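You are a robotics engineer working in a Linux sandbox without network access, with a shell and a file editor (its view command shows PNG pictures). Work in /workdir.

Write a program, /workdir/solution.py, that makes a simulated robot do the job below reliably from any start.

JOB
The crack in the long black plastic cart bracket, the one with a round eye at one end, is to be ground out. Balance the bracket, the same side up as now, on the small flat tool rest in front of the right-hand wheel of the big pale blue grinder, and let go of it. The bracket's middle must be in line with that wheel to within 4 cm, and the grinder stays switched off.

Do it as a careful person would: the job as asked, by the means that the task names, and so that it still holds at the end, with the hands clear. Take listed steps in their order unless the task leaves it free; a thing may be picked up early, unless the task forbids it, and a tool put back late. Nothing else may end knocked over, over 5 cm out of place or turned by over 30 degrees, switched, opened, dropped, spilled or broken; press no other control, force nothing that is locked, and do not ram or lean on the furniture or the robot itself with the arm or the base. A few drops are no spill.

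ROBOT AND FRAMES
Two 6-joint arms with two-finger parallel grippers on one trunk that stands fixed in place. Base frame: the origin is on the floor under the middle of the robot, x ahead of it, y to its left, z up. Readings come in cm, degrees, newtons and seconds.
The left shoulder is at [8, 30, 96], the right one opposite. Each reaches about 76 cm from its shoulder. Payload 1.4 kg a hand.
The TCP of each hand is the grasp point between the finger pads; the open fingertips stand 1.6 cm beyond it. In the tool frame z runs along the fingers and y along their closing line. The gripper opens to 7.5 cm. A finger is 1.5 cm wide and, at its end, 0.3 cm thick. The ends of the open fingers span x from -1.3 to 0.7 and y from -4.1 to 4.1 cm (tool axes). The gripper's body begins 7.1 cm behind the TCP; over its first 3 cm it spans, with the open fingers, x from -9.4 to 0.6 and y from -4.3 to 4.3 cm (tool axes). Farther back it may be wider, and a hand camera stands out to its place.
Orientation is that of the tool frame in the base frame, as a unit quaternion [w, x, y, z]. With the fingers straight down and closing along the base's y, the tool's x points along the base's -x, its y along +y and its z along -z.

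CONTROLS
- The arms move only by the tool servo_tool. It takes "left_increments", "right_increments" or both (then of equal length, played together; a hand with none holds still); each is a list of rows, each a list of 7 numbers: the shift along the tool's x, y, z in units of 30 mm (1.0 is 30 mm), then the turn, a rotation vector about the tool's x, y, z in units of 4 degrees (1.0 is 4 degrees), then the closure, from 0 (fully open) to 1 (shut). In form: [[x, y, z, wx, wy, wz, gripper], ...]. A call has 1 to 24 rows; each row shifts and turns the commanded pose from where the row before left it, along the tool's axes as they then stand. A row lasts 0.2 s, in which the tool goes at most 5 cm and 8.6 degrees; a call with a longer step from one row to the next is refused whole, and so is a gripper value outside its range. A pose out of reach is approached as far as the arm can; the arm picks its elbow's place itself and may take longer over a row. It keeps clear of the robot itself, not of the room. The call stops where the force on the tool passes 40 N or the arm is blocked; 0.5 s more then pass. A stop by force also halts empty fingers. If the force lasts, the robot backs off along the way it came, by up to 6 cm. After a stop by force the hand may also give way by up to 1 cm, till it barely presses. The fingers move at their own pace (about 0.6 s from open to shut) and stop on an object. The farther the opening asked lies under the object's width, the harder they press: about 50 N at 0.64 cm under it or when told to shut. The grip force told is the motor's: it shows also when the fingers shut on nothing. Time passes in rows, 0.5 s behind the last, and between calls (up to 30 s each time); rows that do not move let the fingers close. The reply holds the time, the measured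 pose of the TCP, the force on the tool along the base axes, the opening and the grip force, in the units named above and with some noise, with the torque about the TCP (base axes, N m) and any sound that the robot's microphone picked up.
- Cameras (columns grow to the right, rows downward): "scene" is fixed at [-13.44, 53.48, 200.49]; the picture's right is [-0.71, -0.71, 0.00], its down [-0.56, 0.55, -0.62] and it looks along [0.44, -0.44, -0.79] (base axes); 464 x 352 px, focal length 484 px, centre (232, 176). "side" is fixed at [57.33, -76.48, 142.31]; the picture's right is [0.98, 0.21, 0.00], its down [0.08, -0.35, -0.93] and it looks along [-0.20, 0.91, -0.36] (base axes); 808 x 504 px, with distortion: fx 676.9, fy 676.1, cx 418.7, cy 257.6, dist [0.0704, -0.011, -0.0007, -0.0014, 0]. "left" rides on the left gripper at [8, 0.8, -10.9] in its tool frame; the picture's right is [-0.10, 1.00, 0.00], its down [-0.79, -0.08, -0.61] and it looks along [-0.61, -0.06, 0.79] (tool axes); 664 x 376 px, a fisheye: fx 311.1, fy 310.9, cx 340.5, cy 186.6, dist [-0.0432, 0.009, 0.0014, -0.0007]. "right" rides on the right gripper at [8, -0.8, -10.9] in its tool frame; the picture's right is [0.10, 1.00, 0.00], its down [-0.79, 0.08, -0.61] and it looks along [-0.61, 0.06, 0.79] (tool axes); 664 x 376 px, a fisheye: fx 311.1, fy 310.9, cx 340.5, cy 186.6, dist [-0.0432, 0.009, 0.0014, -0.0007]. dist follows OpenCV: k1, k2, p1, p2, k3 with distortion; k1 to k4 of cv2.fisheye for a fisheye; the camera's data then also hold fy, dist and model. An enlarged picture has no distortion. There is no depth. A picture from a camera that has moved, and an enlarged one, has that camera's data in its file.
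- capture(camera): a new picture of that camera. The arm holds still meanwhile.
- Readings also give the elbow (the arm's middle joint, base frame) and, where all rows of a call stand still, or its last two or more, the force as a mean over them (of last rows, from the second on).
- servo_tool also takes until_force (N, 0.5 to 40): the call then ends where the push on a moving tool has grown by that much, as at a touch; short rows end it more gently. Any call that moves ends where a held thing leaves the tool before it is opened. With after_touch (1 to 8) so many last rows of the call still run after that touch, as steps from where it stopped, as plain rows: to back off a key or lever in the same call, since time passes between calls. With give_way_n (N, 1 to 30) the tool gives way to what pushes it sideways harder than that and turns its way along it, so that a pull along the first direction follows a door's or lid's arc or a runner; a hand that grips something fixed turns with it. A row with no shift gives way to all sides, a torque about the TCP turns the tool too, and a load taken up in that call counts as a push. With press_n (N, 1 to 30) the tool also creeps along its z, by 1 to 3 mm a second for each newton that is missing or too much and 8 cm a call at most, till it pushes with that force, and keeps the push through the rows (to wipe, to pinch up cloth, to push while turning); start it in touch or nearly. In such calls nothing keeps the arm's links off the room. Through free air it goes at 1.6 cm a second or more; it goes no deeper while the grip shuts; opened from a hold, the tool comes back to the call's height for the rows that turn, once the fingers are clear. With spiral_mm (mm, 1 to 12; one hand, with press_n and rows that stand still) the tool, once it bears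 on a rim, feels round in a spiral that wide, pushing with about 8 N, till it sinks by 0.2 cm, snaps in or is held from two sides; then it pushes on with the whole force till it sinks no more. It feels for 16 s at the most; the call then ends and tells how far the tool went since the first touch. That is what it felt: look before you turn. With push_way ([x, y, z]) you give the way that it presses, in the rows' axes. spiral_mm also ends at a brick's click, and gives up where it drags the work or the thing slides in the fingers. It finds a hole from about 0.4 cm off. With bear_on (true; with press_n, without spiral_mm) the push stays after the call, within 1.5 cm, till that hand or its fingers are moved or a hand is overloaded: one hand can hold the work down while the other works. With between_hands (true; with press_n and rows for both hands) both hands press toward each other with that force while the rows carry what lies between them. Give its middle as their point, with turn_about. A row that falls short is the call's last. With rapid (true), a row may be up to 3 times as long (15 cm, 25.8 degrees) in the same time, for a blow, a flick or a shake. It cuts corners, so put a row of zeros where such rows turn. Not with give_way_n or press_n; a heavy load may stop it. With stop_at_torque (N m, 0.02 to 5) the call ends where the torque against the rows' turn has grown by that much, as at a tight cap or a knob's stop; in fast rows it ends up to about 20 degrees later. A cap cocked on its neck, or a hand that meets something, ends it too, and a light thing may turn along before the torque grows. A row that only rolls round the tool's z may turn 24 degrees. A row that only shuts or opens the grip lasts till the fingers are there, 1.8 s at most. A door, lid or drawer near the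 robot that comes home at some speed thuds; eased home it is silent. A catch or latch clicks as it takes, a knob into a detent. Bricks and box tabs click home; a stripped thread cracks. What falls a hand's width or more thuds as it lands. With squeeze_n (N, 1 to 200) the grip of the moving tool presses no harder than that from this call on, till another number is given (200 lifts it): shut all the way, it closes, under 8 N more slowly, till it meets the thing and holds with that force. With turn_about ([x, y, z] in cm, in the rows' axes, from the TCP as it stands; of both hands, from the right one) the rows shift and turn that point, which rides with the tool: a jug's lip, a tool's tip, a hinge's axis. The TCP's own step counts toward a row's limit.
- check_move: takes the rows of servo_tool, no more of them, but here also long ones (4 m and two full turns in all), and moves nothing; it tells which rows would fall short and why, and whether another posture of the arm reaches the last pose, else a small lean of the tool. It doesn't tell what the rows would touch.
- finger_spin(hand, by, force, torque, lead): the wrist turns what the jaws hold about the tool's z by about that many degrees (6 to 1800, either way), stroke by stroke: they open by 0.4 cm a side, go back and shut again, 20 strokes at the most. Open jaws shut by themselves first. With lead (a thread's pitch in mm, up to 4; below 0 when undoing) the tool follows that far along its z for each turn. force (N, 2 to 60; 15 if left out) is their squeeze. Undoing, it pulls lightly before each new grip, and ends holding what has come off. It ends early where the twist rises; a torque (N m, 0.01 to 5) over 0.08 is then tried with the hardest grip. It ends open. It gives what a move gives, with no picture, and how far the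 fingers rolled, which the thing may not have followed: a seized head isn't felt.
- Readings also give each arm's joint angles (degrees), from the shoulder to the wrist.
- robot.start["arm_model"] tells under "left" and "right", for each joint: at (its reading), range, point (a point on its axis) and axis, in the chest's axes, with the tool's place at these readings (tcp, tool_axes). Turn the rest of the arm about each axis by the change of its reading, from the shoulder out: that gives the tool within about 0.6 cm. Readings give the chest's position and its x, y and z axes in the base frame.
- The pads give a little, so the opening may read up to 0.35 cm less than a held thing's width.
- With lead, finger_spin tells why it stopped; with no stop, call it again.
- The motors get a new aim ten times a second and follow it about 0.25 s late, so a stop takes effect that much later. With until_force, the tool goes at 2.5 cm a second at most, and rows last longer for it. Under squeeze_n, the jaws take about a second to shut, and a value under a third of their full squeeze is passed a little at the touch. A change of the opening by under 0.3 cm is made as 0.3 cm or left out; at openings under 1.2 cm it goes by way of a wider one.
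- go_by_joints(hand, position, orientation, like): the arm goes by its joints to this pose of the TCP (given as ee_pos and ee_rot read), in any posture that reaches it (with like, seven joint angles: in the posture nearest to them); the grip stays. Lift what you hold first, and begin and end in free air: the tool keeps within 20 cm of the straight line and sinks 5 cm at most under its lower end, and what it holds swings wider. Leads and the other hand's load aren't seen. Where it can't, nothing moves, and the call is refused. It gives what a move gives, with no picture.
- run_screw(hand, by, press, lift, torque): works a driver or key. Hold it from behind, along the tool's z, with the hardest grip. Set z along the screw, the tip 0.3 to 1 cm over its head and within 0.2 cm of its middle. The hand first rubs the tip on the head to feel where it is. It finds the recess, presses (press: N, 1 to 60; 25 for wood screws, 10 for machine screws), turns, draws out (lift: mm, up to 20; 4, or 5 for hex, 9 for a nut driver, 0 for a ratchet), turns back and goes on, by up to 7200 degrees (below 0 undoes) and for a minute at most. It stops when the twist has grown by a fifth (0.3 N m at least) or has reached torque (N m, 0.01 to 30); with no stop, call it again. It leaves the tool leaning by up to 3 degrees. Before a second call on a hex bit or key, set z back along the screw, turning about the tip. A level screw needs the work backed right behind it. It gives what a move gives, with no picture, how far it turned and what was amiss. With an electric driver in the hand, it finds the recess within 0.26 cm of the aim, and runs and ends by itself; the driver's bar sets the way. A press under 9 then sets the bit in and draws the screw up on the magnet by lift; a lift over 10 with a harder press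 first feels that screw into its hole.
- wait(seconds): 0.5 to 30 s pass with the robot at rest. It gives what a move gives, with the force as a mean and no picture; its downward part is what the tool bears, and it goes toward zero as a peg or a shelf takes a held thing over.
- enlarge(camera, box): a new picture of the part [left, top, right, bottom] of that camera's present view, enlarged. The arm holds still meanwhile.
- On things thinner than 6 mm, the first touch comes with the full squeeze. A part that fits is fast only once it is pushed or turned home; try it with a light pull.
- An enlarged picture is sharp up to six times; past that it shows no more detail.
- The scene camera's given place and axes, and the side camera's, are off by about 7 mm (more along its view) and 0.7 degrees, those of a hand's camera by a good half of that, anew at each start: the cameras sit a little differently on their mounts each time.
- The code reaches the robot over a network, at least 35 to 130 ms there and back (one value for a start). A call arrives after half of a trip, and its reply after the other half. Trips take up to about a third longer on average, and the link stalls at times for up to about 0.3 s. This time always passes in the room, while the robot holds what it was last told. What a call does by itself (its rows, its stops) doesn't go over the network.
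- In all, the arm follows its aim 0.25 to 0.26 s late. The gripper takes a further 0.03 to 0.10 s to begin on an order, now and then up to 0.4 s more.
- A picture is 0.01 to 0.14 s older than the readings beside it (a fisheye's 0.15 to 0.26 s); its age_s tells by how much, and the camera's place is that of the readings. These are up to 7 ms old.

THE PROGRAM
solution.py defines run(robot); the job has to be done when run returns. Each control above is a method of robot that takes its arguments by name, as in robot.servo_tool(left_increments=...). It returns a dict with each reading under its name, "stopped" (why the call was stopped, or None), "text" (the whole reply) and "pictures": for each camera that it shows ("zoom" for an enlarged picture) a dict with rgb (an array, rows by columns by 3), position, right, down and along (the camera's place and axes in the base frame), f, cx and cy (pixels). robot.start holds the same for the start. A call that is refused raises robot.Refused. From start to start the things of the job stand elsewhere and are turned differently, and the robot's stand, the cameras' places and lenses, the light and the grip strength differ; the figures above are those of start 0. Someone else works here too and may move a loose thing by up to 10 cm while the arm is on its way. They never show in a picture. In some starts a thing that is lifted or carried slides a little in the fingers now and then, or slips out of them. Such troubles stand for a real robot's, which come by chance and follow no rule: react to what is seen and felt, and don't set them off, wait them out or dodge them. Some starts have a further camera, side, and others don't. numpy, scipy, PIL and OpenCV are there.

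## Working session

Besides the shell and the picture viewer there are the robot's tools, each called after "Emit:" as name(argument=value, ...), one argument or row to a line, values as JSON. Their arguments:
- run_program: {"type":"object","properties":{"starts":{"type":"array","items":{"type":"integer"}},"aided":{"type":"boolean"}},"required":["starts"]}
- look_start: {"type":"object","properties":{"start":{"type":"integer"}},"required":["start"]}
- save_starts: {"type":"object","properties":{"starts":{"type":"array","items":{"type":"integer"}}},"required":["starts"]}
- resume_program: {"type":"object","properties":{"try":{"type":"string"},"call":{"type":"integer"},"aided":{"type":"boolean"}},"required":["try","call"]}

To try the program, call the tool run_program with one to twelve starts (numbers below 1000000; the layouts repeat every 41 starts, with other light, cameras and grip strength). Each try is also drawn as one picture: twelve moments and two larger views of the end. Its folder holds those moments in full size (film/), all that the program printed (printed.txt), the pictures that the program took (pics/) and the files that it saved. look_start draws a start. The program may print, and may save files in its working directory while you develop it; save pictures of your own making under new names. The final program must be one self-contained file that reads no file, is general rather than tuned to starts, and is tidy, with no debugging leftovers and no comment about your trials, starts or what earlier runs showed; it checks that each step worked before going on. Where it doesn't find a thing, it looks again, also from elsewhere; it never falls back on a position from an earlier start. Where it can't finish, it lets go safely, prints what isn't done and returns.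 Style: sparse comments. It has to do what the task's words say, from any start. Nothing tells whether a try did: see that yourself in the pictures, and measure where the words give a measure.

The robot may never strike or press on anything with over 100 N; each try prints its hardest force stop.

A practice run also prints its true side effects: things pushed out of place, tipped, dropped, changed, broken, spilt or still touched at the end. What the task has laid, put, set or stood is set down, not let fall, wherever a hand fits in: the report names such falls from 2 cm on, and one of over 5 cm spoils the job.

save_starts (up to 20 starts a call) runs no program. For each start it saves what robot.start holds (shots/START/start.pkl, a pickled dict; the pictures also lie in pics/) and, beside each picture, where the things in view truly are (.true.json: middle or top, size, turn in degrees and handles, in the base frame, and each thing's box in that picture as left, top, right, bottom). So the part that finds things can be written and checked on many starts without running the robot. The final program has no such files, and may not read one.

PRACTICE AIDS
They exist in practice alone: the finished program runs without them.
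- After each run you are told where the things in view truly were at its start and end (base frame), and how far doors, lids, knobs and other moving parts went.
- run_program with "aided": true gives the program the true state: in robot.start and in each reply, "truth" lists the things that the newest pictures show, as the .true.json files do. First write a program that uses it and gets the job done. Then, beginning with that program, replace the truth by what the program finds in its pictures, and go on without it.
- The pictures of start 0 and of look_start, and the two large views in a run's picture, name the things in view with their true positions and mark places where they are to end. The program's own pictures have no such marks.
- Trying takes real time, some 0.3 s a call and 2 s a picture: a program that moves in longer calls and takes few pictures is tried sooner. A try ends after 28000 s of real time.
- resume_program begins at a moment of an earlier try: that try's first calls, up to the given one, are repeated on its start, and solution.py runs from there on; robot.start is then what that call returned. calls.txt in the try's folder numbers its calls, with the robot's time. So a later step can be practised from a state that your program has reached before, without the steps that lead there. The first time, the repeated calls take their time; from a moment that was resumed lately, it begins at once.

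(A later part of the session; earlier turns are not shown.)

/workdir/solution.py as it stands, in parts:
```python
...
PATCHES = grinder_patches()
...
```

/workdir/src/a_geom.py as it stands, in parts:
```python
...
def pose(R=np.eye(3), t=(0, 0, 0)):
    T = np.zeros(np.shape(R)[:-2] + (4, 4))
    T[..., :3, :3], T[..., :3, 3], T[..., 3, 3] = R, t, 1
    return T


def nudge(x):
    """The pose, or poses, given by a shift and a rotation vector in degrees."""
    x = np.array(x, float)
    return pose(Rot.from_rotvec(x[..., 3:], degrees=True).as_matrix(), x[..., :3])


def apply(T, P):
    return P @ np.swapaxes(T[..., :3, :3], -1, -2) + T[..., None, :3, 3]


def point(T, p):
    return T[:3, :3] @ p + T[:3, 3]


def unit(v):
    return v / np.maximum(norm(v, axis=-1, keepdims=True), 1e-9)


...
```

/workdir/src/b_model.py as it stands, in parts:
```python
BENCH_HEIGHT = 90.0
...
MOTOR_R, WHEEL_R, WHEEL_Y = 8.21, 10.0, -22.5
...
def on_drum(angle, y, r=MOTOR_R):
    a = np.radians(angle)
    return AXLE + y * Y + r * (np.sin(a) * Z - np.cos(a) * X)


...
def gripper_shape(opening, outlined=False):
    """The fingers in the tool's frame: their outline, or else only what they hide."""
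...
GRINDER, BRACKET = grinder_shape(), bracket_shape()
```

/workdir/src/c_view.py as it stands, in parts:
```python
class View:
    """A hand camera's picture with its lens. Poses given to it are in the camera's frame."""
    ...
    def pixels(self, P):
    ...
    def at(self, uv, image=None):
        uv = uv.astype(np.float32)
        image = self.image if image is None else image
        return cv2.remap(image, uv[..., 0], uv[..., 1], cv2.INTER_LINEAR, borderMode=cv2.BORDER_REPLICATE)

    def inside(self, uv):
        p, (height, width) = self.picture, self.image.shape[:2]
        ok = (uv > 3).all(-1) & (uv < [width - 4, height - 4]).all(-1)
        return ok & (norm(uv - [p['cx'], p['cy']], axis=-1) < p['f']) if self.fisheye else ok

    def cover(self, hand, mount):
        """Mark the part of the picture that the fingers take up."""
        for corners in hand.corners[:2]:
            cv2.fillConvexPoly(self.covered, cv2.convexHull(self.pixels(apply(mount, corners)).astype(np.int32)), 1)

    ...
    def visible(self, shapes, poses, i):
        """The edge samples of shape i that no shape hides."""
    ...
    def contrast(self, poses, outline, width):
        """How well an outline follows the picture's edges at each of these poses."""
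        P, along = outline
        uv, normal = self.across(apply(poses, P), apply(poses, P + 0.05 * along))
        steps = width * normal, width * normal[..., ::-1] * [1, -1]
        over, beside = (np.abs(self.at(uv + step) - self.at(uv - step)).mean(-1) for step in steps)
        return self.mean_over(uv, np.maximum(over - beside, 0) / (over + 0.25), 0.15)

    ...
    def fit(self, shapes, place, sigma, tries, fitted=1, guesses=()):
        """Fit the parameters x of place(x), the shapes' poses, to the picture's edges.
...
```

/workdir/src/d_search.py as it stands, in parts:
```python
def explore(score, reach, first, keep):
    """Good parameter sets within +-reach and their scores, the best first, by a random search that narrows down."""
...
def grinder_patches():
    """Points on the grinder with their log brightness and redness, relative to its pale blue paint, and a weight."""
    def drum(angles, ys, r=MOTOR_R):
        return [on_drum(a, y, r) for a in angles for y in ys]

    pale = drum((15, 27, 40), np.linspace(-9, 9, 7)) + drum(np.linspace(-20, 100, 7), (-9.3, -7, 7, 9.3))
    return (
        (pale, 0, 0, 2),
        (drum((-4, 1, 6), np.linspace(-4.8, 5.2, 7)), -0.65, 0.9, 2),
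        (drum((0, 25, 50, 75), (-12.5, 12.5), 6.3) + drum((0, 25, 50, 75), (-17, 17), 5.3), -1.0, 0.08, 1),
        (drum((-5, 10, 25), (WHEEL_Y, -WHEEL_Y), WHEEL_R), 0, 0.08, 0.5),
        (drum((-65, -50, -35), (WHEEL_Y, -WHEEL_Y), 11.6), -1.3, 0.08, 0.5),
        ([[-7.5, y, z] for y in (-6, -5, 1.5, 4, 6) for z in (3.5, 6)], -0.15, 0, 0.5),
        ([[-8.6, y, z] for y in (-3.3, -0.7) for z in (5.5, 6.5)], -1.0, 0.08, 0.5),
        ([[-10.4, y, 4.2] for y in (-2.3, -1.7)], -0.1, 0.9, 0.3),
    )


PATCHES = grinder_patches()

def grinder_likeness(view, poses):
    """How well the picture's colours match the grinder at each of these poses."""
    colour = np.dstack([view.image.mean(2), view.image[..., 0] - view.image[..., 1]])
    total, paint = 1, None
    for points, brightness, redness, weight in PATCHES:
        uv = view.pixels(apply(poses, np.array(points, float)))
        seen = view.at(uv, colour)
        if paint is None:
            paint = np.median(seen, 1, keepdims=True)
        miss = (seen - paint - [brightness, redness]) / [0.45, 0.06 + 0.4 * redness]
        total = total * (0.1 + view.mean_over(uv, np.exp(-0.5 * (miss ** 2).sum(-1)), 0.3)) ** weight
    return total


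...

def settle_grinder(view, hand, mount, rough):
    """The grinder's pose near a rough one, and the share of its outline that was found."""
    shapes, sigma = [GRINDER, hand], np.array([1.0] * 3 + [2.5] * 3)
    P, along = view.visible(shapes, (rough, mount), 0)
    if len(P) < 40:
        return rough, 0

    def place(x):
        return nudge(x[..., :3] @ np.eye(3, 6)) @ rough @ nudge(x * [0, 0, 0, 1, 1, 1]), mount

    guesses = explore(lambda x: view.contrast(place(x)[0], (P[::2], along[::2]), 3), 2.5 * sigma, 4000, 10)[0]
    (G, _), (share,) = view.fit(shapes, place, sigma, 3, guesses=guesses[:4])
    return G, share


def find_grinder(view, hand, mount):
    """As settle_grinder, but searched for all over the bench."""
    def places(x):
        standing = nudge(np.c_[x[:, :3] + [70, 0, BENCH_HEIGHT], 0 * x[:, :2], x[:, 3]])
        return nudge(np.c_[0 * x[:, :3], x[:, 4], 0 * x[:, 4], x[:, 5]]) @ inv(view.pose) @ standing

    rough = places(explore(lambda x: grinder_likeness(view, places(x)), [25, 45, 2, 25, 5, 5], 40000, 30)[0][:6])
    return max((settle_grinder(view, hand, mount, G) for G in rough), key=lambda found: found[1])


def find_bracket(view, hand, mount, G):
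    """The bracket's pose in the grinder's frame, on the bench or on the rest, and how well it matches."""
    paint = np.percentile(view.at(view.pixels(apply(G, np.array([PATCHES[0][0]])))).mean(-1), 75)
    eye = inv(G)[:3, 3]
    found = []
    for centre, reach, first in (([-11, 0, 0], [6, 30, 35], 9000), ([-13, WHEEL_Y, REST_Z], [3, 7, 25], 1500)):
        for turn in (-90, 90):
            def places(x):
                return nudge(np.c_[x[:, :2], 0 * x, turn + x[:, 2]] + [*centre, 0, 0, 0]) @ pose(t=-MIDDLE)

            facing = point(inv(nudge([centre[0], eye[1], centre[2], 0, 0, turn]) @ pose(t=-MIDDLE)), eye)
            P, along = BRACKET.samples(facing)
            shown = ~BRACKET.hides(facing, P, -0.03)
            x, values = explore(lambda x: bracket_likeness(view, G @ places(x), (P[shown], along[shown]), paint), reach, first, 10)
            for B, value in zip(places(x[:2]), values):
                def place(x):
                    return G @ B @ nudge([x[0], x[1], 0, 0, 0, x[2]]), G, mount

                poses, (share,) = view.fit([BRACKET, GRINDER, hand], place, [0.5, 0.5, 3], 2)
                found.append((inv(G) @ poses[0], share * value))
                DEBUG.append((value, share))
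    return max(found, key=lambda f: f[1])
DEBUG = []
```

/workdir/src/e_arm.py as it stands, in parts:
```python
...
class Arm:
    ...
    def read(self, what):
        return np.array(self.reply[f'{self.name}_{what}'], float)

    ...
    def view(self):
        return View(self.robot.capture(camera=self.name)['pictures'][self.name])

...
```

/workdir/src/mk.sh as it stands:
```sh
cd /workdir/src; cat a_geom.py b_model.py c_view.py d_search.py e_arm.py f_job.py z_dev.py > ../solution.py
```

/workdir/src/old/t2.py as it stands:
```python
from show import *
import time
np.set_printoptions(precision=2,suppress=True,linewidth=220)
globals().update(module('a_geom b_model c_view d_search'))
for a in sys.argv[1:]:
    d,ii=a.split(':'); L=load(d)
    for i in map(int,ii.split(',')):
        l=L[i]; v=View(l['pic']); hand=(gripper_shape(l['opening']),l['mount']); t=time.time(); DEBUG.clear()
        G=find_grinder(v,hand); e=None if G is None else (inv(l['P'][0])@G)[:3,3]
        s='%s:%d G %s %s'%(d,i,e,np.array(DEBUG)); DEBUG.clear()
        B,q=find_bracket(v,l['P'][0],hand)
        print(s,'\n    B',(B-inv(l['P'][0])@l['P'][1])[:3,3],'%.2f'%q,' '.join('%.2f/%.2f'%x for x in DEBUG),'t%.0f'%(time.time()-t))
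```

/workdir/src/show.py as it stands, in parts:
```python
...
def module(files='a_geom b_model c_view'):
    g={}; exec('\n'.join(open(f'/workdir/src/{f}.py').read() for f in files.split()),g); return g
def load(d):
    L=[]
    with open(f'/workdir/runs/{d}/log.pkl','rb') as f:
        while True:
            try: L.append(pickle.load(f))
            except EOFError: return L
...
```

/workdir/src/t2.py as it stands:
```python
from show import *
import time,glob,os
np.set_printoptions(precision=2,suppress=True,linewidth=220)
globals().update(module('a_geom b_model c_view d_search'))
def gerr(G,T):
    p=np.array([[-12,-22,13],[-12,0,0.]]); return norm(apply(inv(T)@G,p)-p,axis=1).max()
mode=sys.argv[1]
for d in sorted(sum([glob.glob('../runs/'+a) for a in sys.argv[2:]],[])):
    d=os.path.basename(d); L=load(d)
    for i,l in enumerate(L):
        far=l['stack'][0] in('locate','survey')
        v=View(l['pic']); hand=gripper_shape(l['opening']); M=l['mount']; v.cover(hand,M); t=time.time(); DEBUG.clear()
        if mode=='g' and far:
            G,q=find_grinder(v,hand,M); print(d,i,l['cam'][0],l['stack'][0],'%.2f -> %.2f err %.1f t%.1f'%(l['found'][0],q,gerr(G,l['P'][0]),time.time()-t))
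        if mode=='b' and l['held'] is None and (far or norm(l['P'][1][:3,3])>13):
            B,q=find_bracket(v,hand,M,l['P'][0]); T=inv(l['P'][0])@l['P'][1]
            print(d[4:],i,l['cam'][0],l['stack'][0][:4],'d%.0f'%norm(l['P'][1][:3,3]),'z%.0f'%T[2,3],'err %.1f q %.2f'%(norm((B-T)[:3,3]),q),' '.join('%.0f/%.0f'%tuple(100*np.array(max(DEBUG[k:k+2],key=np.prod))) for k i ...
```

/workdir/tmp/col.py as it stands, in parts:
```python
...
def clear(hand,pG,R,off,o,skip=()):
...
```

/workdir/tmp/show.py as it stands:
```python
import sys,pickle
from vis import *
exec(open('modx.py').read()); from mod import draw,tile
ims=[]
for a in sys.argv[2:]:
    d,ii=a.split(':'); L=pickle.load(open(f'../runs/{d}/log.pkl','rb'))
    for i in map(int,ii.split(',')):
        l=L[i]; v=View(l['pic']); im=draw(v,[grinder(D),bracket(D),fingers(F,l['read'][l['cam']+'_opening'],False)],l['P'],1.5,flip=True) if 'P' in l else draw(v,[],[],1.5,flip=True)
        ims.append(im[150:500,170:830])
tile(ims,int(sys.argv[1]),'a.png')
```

View /workdir/tmp/a.png

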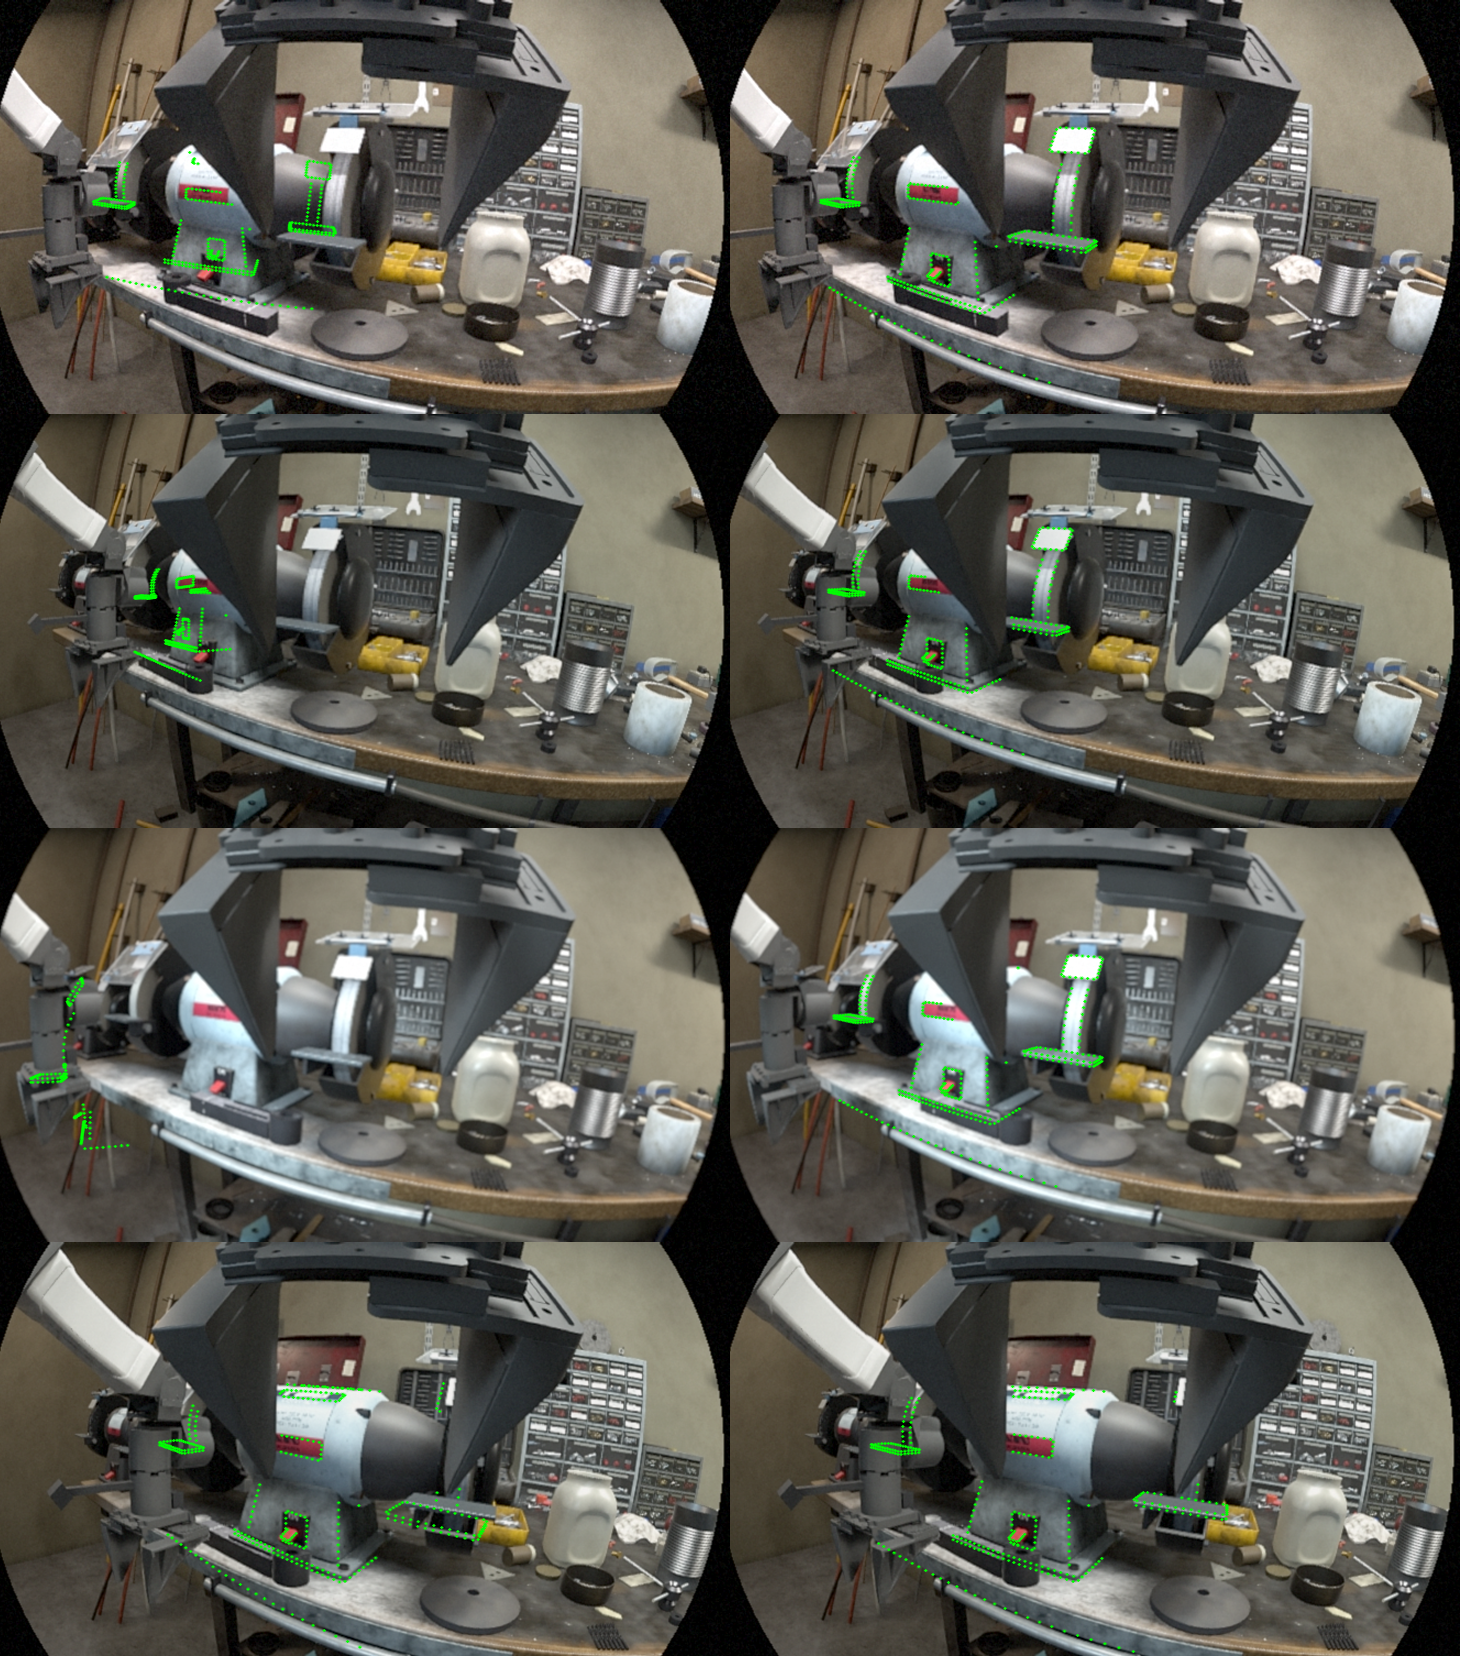

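```bash
cd /workdir/src; cat > t7.py <<'E'
from show import *
import glob,os,warnings
warnings.simplefilter('ignore')
np.set_printoptions(precision=2,suppress=True,linewidth=220)
globals().update(module('a_geom b_model c_view d_search'))
A=[[] for _ in PATCHES]
for d in sorted(glob.glob('../runs/01[12]*')):
    d=os.path.basename(d); L=load(d)
    for i,l in enumerate(L):
        if l['stack'][0] not in('locate','survey') or l['found'][0]<.6: continue
        v=View(l['pic']); hand=gripper_shape(l['opening']); M=l['mount']; v.cover(hand,M)
        colour = np.dstack([v.image.mean(2), v.image[..., 0] - v.image[..., 1]]); paint=None; out=[]
        for k,(pts,b,r,w) in enumerate(PATCHES):
            uv=v.pixels(apply(l['P'][0][None],np.array(pts,float))); s=v.at(uv,colour)[0]; ok=(v.inside(uv)&(v.at(uv,v.covered)==0))[0]; s[~ok]=np.nan
            if paint is None: paint=np.nanmedian(s,0)
            A[k].append(s-paint); out.append('%s'%np.nanmedian(s-paint,0))
        if l['stack'][0]=='locate': print(d[4:],l['cam'][0],paint,*out[1:])
for k,a in enumerate(A):
    a=np.array(a); print(k,PATCHES[k][1:]); print('  b',np.nanmedian(a[...,0],0).round(1)); print('  sd',np.nanstd(a[...,0],0).round(1)); print('  r',np.nanmedian(a[...,1]),np.nanstd(a[...,1]))
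E
python3 t7.py
```

```text
start15 r [ 5.57 -0.  ] [-0.72  0.78] [-0.56  0.04] [-0.38 -0.01] [-1.81  0.03] [-0.33 -0.07] [-1.51  0.02] [-0.6   0.81]
start15 l [ 5.59 -0.  ] [-0.92  0.86] [-0.53  0.05] [-0.18  0.04] [-1.62  0.05] [-0.24 -0.06] [-1.45  0.05] [-0.3   0.47]
start20 l [ 5.42 -0.15] [-1.33  1.02] [-1.05  0.08] [-0.    0.05] [-1.6   0.07] [-0.49 -0.05] [-1.72  0.03] [-0.37  0.83]
start23 r [ 5.33 -0.03] [-1.15  0.97] [-1.03  0.07] [-0.23  0.05] [-1.68  0.09] [-0.59 -0.01] [-1.82  0.12] [-0.43  0.93]
start23 l [5.37 0.  ] [-1.27  0.88] [-1.52  0.05] [-0.39  0.06] [-1.69  0.07] [-0.7  -0.04] [-1.89  0.13] [-0.25  0.43]
start3 r [ 4.81 -0.11] [-0.88  1.01] [-0.95  0.09] [0.03 0.09] [-1.43  0.1 ] [-0.3   0.01] [-1.48  0.18] [-0.1   0.99]
start7 r [ 4.73 -0.08] [-0.69  0.93] [-0.91  0.08] [0.04 0.05] [-1.35  0.08] [-0.21  0.  ] [-1.16  0.1 ] [-0.09  0.95]
start9 r [ 5.24 -0.14] [-0.48  1.02] [-0.49  0.09] [0.16 0.08] [-1.49  0.1 ] [-0.04 -0.03] [-1.1   0.06] [-0.26  1.02]
0 (0, 0, 2)
  b [ 0.  -0.   0.   0.  -0.  -0.1 -0.3  0.   0.   0.   0.   0.   0.  -0.1 -0.7  0.   0.   0.   0.   0.1 -0.1 -0.3 -0.2 -0.7 -1.1 -0.  -0.  -0.6 -0.8  0.   0.  -0.  -0.5 -0.7  0.   0.1 -0.1  0.   0.   0.1 -0.  -0.2 -0.1
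 -0.1 -0.4 -0.5 -0.  -0.   0. ]
  sd [0.  0.1 0.1 0.1 0.2 0.3 0.1 0.  0.  0.  0.1 0.2 0.3 0.1 0.3 0.  0.1 0.  0.1 0.1 0.3 0.5 0.5 0.3 0.4 0.2 0.2 0.3 0.3 0.  0.  0.3 0.3 0.2 0.1 0.2 0.2 0.3 0.1 0.1 0.3 0.2 0.1 0.1 0.1 0.3 0.2 0.1 0.3]
  r 0.0 0.05317918
1 (-0.65, 0.9, 2)
  b [-0.7 -0.8 -1.  -1.1 -1.3 -1.1 -1.2 -0.7 -0.7 -0.9 -1.1 -1.2 -1.  -1.  -0.5 -0.6 -1.  -1.1 -1.2 -0.9 -0.8]
  sd [0.4 0.3 0.3 0.3 0.3 0.3 0.3 0.3 0.3 0.3 0.2 0.3 0.3 0.3 0.3 0.2 0.3 0.4 0.3 0.3 0.3]
  r 0.9621747 0.18393002
2 (-1.0, 0.08, 1)
  b [-1.1 -1.8 -0.6 -1.5 -0.2 -0.5 -0.4  0.2 -1.2 -2.2 -0.9 -1.7 -0.6 -1.5 -0.7 -1.4]
  sd [0.3 0.2 0.2 0.2 0.2 0.3 0.2 0.  0.3 0.3 0.2 0.2 0.2 0.3 0.3 0.2]
  r 0.052515157 0.05078209
3 (0, 0.08, 0.5)
  b [-0.3 -0.8  0.2 -0.3  0.2 -0.3]
  sd [0.4 0.5 0.2 0.3 0.2 0.2]
  r 0.031745717 0.053821776
4 (-1.3, 0.08, 0.5)
  b [-1.9 -1.7 -2.  -1.6 -1.3 -1.9]
  sd [0.2 0.2 0.3 0.2 0.3 0.3]
  r 0.04795311 0.05298921
5 (-0.15, 0, 0.5)
  b [-0.4 -0.4 -0.4 -0.4 -0.8 -0.5 -0.5 -0.4 -0.5 -0.6]
  sd [0.3 0.3 0.3 0.3 0.3 0.3 0.2 0.2 0.3 0.2]
  r -0.045596063 0.068314224
6 (-1.0, 0.08, 0.5)
  b [-1.6 -1.6 -1.7 -1.7]
  sd [0.2 0.3 0.3 0.3]
  r 0.05701599 0.111864015
7 (-0.1, 0.9, 0.3)
  b [-0.6 -0.6]
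  sd [0.2 0.2]
  r 0.9453583 0.19192094
```

```bash
cd /workdir/src; python3 - <<'E'
s=open('d_search.py').read()
a=s.index("    pale = drum("); b=s.index("PATCHES = grinder_patches()")
s=s[:a]+'''    return (
        (drum((15, 27, 40), np.linspace(-9, 9, 7)) + drum((-20, -5, 10, 55), (-9.3, -7, 7, 9.3)), -0.1, 0, 2),
        (drum((-4, 1, 6), np.linspace(-4.8, 5.2, 7)), -1.0, 0.95, 2),
        (drum((-25, 0, 20), (-12.5, 12.5), 6.3) + drum((-25, 0, 20), (-17, 17), 5.3), -1.4, 0.05, 1),
        (drum((-5, 10, 25), (WHEEL_Y, -WHEEL_Y), WHEEL_R), -0.2, 0.03, 0.7),
        (drum((-65, -50, -35), (WHEEL_Y, -WHEEL_Y), 11.6), -1.7, 0.05, 0.5),
        ([[-7.5, y, z] for y in (-6, -5, 1.5, 4, 6) for z in (3.5, 6)], -0.5, -0.04, 0.7),
        ([[-8.6, y, z] for y in (-3.3, -0.7) for z in (5.5, 6.5)], -1.6, 0.05, 0.7),
        ([[-10.4, y, 4.2] for y in (-2.3, -1.7)], -0.5, 0.95, 0.4),
    )


'''+s[b:]
s=s.replace("paint = np.median(seen, 1, keepdims=True)\n        miss","paint = np.percentile(seen, 70, axis=1, keepdims=True)\n        miss")
s=s.replace("""    return max((settle_grinder(view, hand, mount, G) for G in rough), key=lambda found: found[1])""","""    found = [settle_grinder(view, hand, mount, G) for G in rough]
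    DEBUG.extend((grinder_likeness(view, G[None])[0] ** .125, q) for G, q in found)
    return max(found, key=lambda found: found[1])""")
open('d_search.py','w').write(s)
s=open('t2.py').read()
s=s.replace("time.time()-t))\n        if mode=='b'","time.time()-t),' '.join('%.0f/%.0f'%(100*a,100*b) for a,b in DEBUG))\n        if mode=='b'")
open('t2.py','w').write(s)
E
(python3 t2.py g '012_start[12]*' > /tmp/g.txt &  python3 t2.py g '012_start[3-9]' '011*' > /tmp/b.txt; wait); cat /tmp/g.txt /tmp/b.txt
```

```text
012_start15 0 r locate 0.77 -> 0.74 err 0.2 t3.4 62/65 67/74 67/74 67/74 67/74 67/74
012_start15 1 r survey 0.77 -> 0.72 err 0.1 t3.2 65/59 66/60 66/59 70/72 66/60 70/72
012_start15 2 l locate 0.78 -> 0.74 err 0.1 t3.2 78/74 78/74 78/74 78/74 78/74 78/74
012_start15 3 l survey 0.76 -> 0.74 err 0.1 t3.5 76/74 76/74 76/74 76/74 76/74 76/74
012_start15 31 r survey 0.75 -> 0.73 err 0.1 t3.2 67/61 72/73 72/73 67/62 67/62 67/61
012_start20 0 r locate 0.58 -> 0.71 err 1.1 t3.4 66/70 66/70 66/71 61/62 66/70 66/70
012_start20 1 r survey 0.53 -> 0.66 err 2.5 t3.4 54/60 54/61 53/60 52/59 55/60 54/66
012_start20 2 l locate 0.77 -> 0.75 err 0.1 t3.1 70/75 70/75 70/75 70/75 70/75 70/75
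012_start20 3 l survey 0.78 -> 0.76 err 0.2 t3.6 45/76 46/73 45/76 45/76 45/76 45/76
012_start20 32 r survey 0.77 -> 0.76 err 0.3 t3.3 53/76 53/75 53/76 53/76 53/76 53/76
012_start23 0 r locate 0.75 -> 0.74 err 0.3 t3.4 74/74 74/74 74/74 74/74 73/74 74/74
012_start23 1 r survey 0.72 -> 0.73 err 0.3 t3.3 60/61 59/64 59/63 62/72 61/73 59/63
012_start23 2 l locate 0.73 -> 0.72 err 0.2 t3.2 70/71 70/71 70/71 70/71 70/72 70/71
012_start23 3 l survey 0.74 -> 0.73 err 0.1 t3.4 72/73 72/73 72/73 72/73 72/73 73/62
012_start23 34 r survey 0.76 -> 0.74 err 0.2 t3.2 61/68 61/63 62/74 62/74 62/74 62/72
011_start0 0 r survey 0.75 -> 0.74 err 0.0 t3.3 55/57 56/56 55/56 55/59 57/74 57/74
011_start0 1 l survey 0.75 -> 0.73 err 0.0 t3.5 55/73 55/73 57/63 56/68 55/73 58/57
011_start0 36 r survey 0.75 -> 0.73 err 0.1 t3.2 54/60 55/58 58/73 55/59 53/60 56/59
011_start9 0 r survey 0.73 -> 0.72 err 0.1 t3.1 48/71 48/72 48/52 48/72 48/71 47/53
012_start3 0 r locate 0.74 -> 0.75 err 0.2 t3.4 59/75 59/75 65/65 59/75 42/63 59/75
012_start3 1 r survey 0.72 -> 0.72 err 0.1 t3.4 56/72 59/66 59/66 59/65 59/65 61/65
012_start3 19 r survey 0.72 -> 0.70 err 0.4 t3.3 62/70 65/66 61/70 61/70 65/66 65/66
012_start3 49 r survey 0.72 -> 0.70 err 0.2 t3.3 56/70 56/70 56/70 56/70 56/70 58/66
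012_start7 0 r locate 0.66 -> 0.63 err 6.0 t3.0 31/63 30/53 35/54 34/52 35/52 24/54
012_start7 1 r survey 0.65 -> 0.58 err 4.0 t3.5 56/57 58/57 60/57 58/57 61/58 59/58
012_start7 29 r survey 0.66 -> 0.60 err 4.6 t3.4 58/56 62/60 58/57 60/60 59/60 36/52
012_start9 0 r locate 0.74 -> 0.71 err 0.1 t2.2 39/71 33/50 45/52 43/49 42/50 44/43
012_start9 1 r survey 0.73 -> 0.71 err 0.0 t3.3 56/71 55/52 56/71 51/54 47/52 55/53
012_start9 21 r survey 0.73 -> 0.54 err 5.1 t3.4 52/53 51/52 48/54 38/50 50/53 50/53
```

```bash
cd /workdir/src; python3 - <<'E'
s=open('d_search.py').read()
a=s.index("def settle_grinder"); b=s.index("def find_bracket")
s=s[:a]+'''def settle_grinder(view, hand, mount, rough):
    """The grinder's pose near a rough one, and the share of its outline that was found."""
    P, along = view.visible([GRINDER, hand], (rough, mount), 0)
    if len(P) < 100:
        return rough, 0
    front = point(rough, on_drum(0, 0))
    axes = np.eye(6)
    axes[2, :3] = unit(front)

    def place(x):
        return nudge(x @ axes + [*front, 0, 0, 0]) @ pose(t=-front) @ rough, mount

    reach = np.array([2, 2, 8, 7, 14, 7])
    guesses = explore(lambda x: view.contrast(place(x)[0], (P[::2], along[::2]), 3), reach, 30000, 30)[0]
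    (G, _), (share,) = view.fit([GRINDER, hand], place, reach / 2, 0, guesses=guesses[:12])
    DEBUG.append((grinder_likeness(view, G[None])[0] ** .125, share))
    DEBUG.append((view.contrast(G[None], view.visible([GRINDER, hand], (G, mount), 0), 2)[0], 0))
    return G, share


def guess_grinder(view):
    """The grinder's rough pose, searched for by its colours all over the bench."""
    def places(x):
        standing = nudge(np.c_[x[:, :3] + [70, 0, BENCH_HEIGHT], 0 * x[:, :2], x[:, 3]])
        return nudge(np.c_[0 * x[:, :3], x[:, 4], 0 * x[:, 4], x[:, 5]]) @ inv(view.pose) @ standing

    return places(explore(lambda x: grinder_likeness(view, places(x)), [20, 40, 2, 15, 5, 5], 40000, 30)[0])[0]


'''+s[b:]
open('d_search.py','w').write(s)
s=open('t2.py').read()
s=s.replace("G,q=find_grinder(v,hand,M);","R=guess_grinder(v); G,q=settle_grinder(v,hand,M,R); f=on_drum(0,0); print(point(R,f)-point(l['P'][0],f),Rot.from_matrix((R@inv(l['P'][0]))[:3,:3]).as_rotvec(degrees=True).round(0),end=' ');")
open('t2.py','w').write(s)
E
(python3 t2.py g '012_start[12]*' > /tmp/g.txt &  python3 t2.py g '012_start[3-9]' '011*' > /tmp/b.txt; wait); cat /tmp/g.txt /tmp/b.txt
```

```text
[ 0.34 -0.01  0.88] [-2.  0. -1.] 012_start15 0 r locate 0.77 -> 0.74 err 0.2 t2.8 67/74 47/0
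[-0.16 -0.1   0.35] [1. 0. 1.] 012_start15 1 r survey 0.77 -> 0.72 err 0.1 t2.6 70/72 45/0
[-0.51 -0.1   0.79] [-1.  8.  0.] 012_start15 2 l locate 0.78 -> 0.74 err 0.1 t2.6 78/74 40/0
[-0.14 -0.07  1.04] [-1. -0.  2.] 012_start15 3 l survey 0.76 -> 0.74 err 0.1 t2.8 76/74 42/0
[ 0.36 -0.22  1.42] [ 0. -0. -0.] 012_start15 31 r survey 0.75 -> 0.73 err 0.1 t2.6 72/73 46/0
[-0.47 -0.86 -1.24] [ 2. -0. -0.] 012_start20 0 r locate 0.58 -> 0.70 err 1.1 t2.7 66/70 41/0
[ 0.32 -0.24  0.24] [ 2. -8. -2.] 012_start20 1 r survey 0.53 -> 0.66 err 2.5 t2.6 54/66 37/0
[-0.88 -0.19 -0.12] [-1.  9.  2.] 012_start20 2 l locate 0.77 -> 0.75 err 0.1 t2.5 70/75 49/0
[ 0.36 -0.32 -0.09] [ -0. -14.  -0.] 012_start20 3 l survey 0.78 -> 0.76 err 0.1 t2.7 45/76 46/0
[-0.77  0.08 -1.82] [-3. -2.  1.] 012_start20 32 r survey 0.77 -> 0.76 err 0.3 t2.6 53/76 48/0
[-0.08  0.1  -0.13] [ 1. -1.  0.] 012_start23 0 r locate 0.75 -> 0.74 err 0.2 t2.7 74/74 48/0
[ 0.25 -0.3   3.75] [-0.  5.  2.] 012_start23 1 r survey 0.72 -> 0.72 err 0.3 t2.6 61/72 42/0
[-0.52  0.15  1.2 ] [3. 8. 1.] 012_start23 2 l locate 0.73 -> 0.72 err 0.2 t2.5 70/72 48/0
[0.09 0.09 0.94] [-2. -5.  1.] 012_start23 3 l survey 0.74 -> 0.73 err 0.1 t2.8 72/73 46/0
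[ 0.15 -0.13  4.13] [3. 7. 2.] 012_start23 34 r survey 0.76 -> 0.75 err 0.1 t2.5 62/75 49/0
[-0.61 -0.14 -1.86] [-1. -4.  1.] 011_start0 0 r survey 0.75 -> 0.74 err 0.0 t2.5 57/74 47/0
[ 0.41 -0.26  0.15] [ -1. -13.   0.] 011_start0 1 l survey 0.75 -> 0.73 err 0.0 t2.9 55/73 44/0
[-0.43 -0.17 -2.14] [-1. -3.  1.] 011_start0 36 r survey 0.75 -> 0.73 err 0.1 t2.6 58/73 47/0
[-0.43 -0.16 -2.71] [-4. -6.  1.] 011_start9 0 r survey 0.73 -> 0.71 err 0.1 t2.6 48/71 48/0
[ 0.89 -0.35  2.37] [-1.  3. -0.] 012_start3 0 r locate 0.74 -> 0.75 err 0.2 t2.8 58/75 47/0
[-1.45 -0.11  3.34] [ 1. -6.  6.] 012_start3 1 r survey 0.72 -> 0.72 err 0.1 t2.7 56/72 45/0
[-0.74 -0.33  3.09] [-0.  9.  4.] 012_start3 19 r survey 0.72 -> 0.70 err 0.4 t2.7 62/70 43/0
[-1.03  0.26  1.96] [  0. -11.   2.] 012_start3 49 r survey 0.72 -> 0.70 err 0.2 t2.7 56/70 43/0
[2.94 0.35 4.97] [-1. -4. -3.] 012_start7 0 r locate 0.66 -> 0.68 err 0.2 t2.5 39/68 41/0
[-0.68 -0.43  4.37] [ 2. -7.  3.] 012_start7 1 r survey 0.65 -> 0.65 err 0.0 t2.9 58/65 36/0
[-0.33 -0.02  2.42] [-1. -8.  2.] 012_start7 29 r survey 0.66 -> 0.64 err 0.2 t2.6 60/64 38/0
[ 0.81 -0.03  0.11] [ 0. -9. -4.] 012_start9 0 r locate 0.74 -> 0.71 err 0.0 t2.6 39/71 48/0
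[-0.76  0.05 -2.19] [-3. -4.  1.] 012_start9 1 r survey 0.73 -> 0.71 err 0.0 t2.7 56/71 47/0
[-1.04  0.09 -2.32] [-4. -2.  1.] 012_start9 21 r survey 0.73 -> 0.69 err 0.2 t2.7 49/69 45/0
```

```bash
cd /workdir/src; cat > t8.py <<'E'
from show import *
import glob,os
globals().update(module('a_geom b_model c_view d_search'))
rng=np.random.default_rng(int(sys.argv[1])); out=[]
for d in sorted(glob.glob('../runs/01[12]*')):
    d=os.path.basename(d); L=load(d)
    for i,l in enumerate(L):
        if l['stack'][0] not in('locate','survey'): continue
        v=View(l['pic']); hand=gripper_shape(l['opening']); M=l['mount']; v.cover(hand,M); DEBUG.clear()
        settle_grinder(v,hand,M,l['P'][0]@nudge([rng.uniform(0,14),rng.choice([-1,1])*rng.uniform(6,18),0,0,0,0]))
        if DEBUG: out.append((round(DEBUG[1][0],2),round(DEBUG[0][1],2),round(DEBUG[0][0],2)))
print(*[tuple(map(float,o)) for o in sorted(out)[::-1][:12]])
E
python3 t8.py 0 & python3 t8.py 1; wait
```

```text
(0.47999998927116394, 0.71, 0.48) (0.4699999988079071, 0.74, 0.57) (0.4000000059604645, 0.66, 0.57) (0.38999998569488525, 0.67, 0.66) (0.3700000047683716, 0.66, 0.61) (0.3400000035762787, 0.65, 0.58) (0.33000001311302185, 0.61, 0.27) (0.3100000023841858, 0.57, 0.28) (0.27000001072883606, 0.59, 0.28) (0.27000001072883606, 0.56, 0.29) (0.25999999046325684, 0.6, 0.28) (0.25, 0.57, 0.28)
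(0.4699999988079071, 0.74, 0.57) (0.3799999952316284, 0.58, 0.36) (0.3499999940395355, 0.5, 0.36) (0.33000001311302185, 0.62, 0.6) (0.33000001311302185, 0.55, 0.32) (0.3100000023841858, 0.57, 0.27) (0.2800000011920929, 0.57, 0.32) (0.2800000011920929, 0.57, 0.31) (0.2800000011920929, 0.56, 0.31) (0.2800000011920929, 0.51, 0.34) (0.27000001072883606, 0.6, 0.26) (0.27000001072883606, 0.49, 0.37)
```

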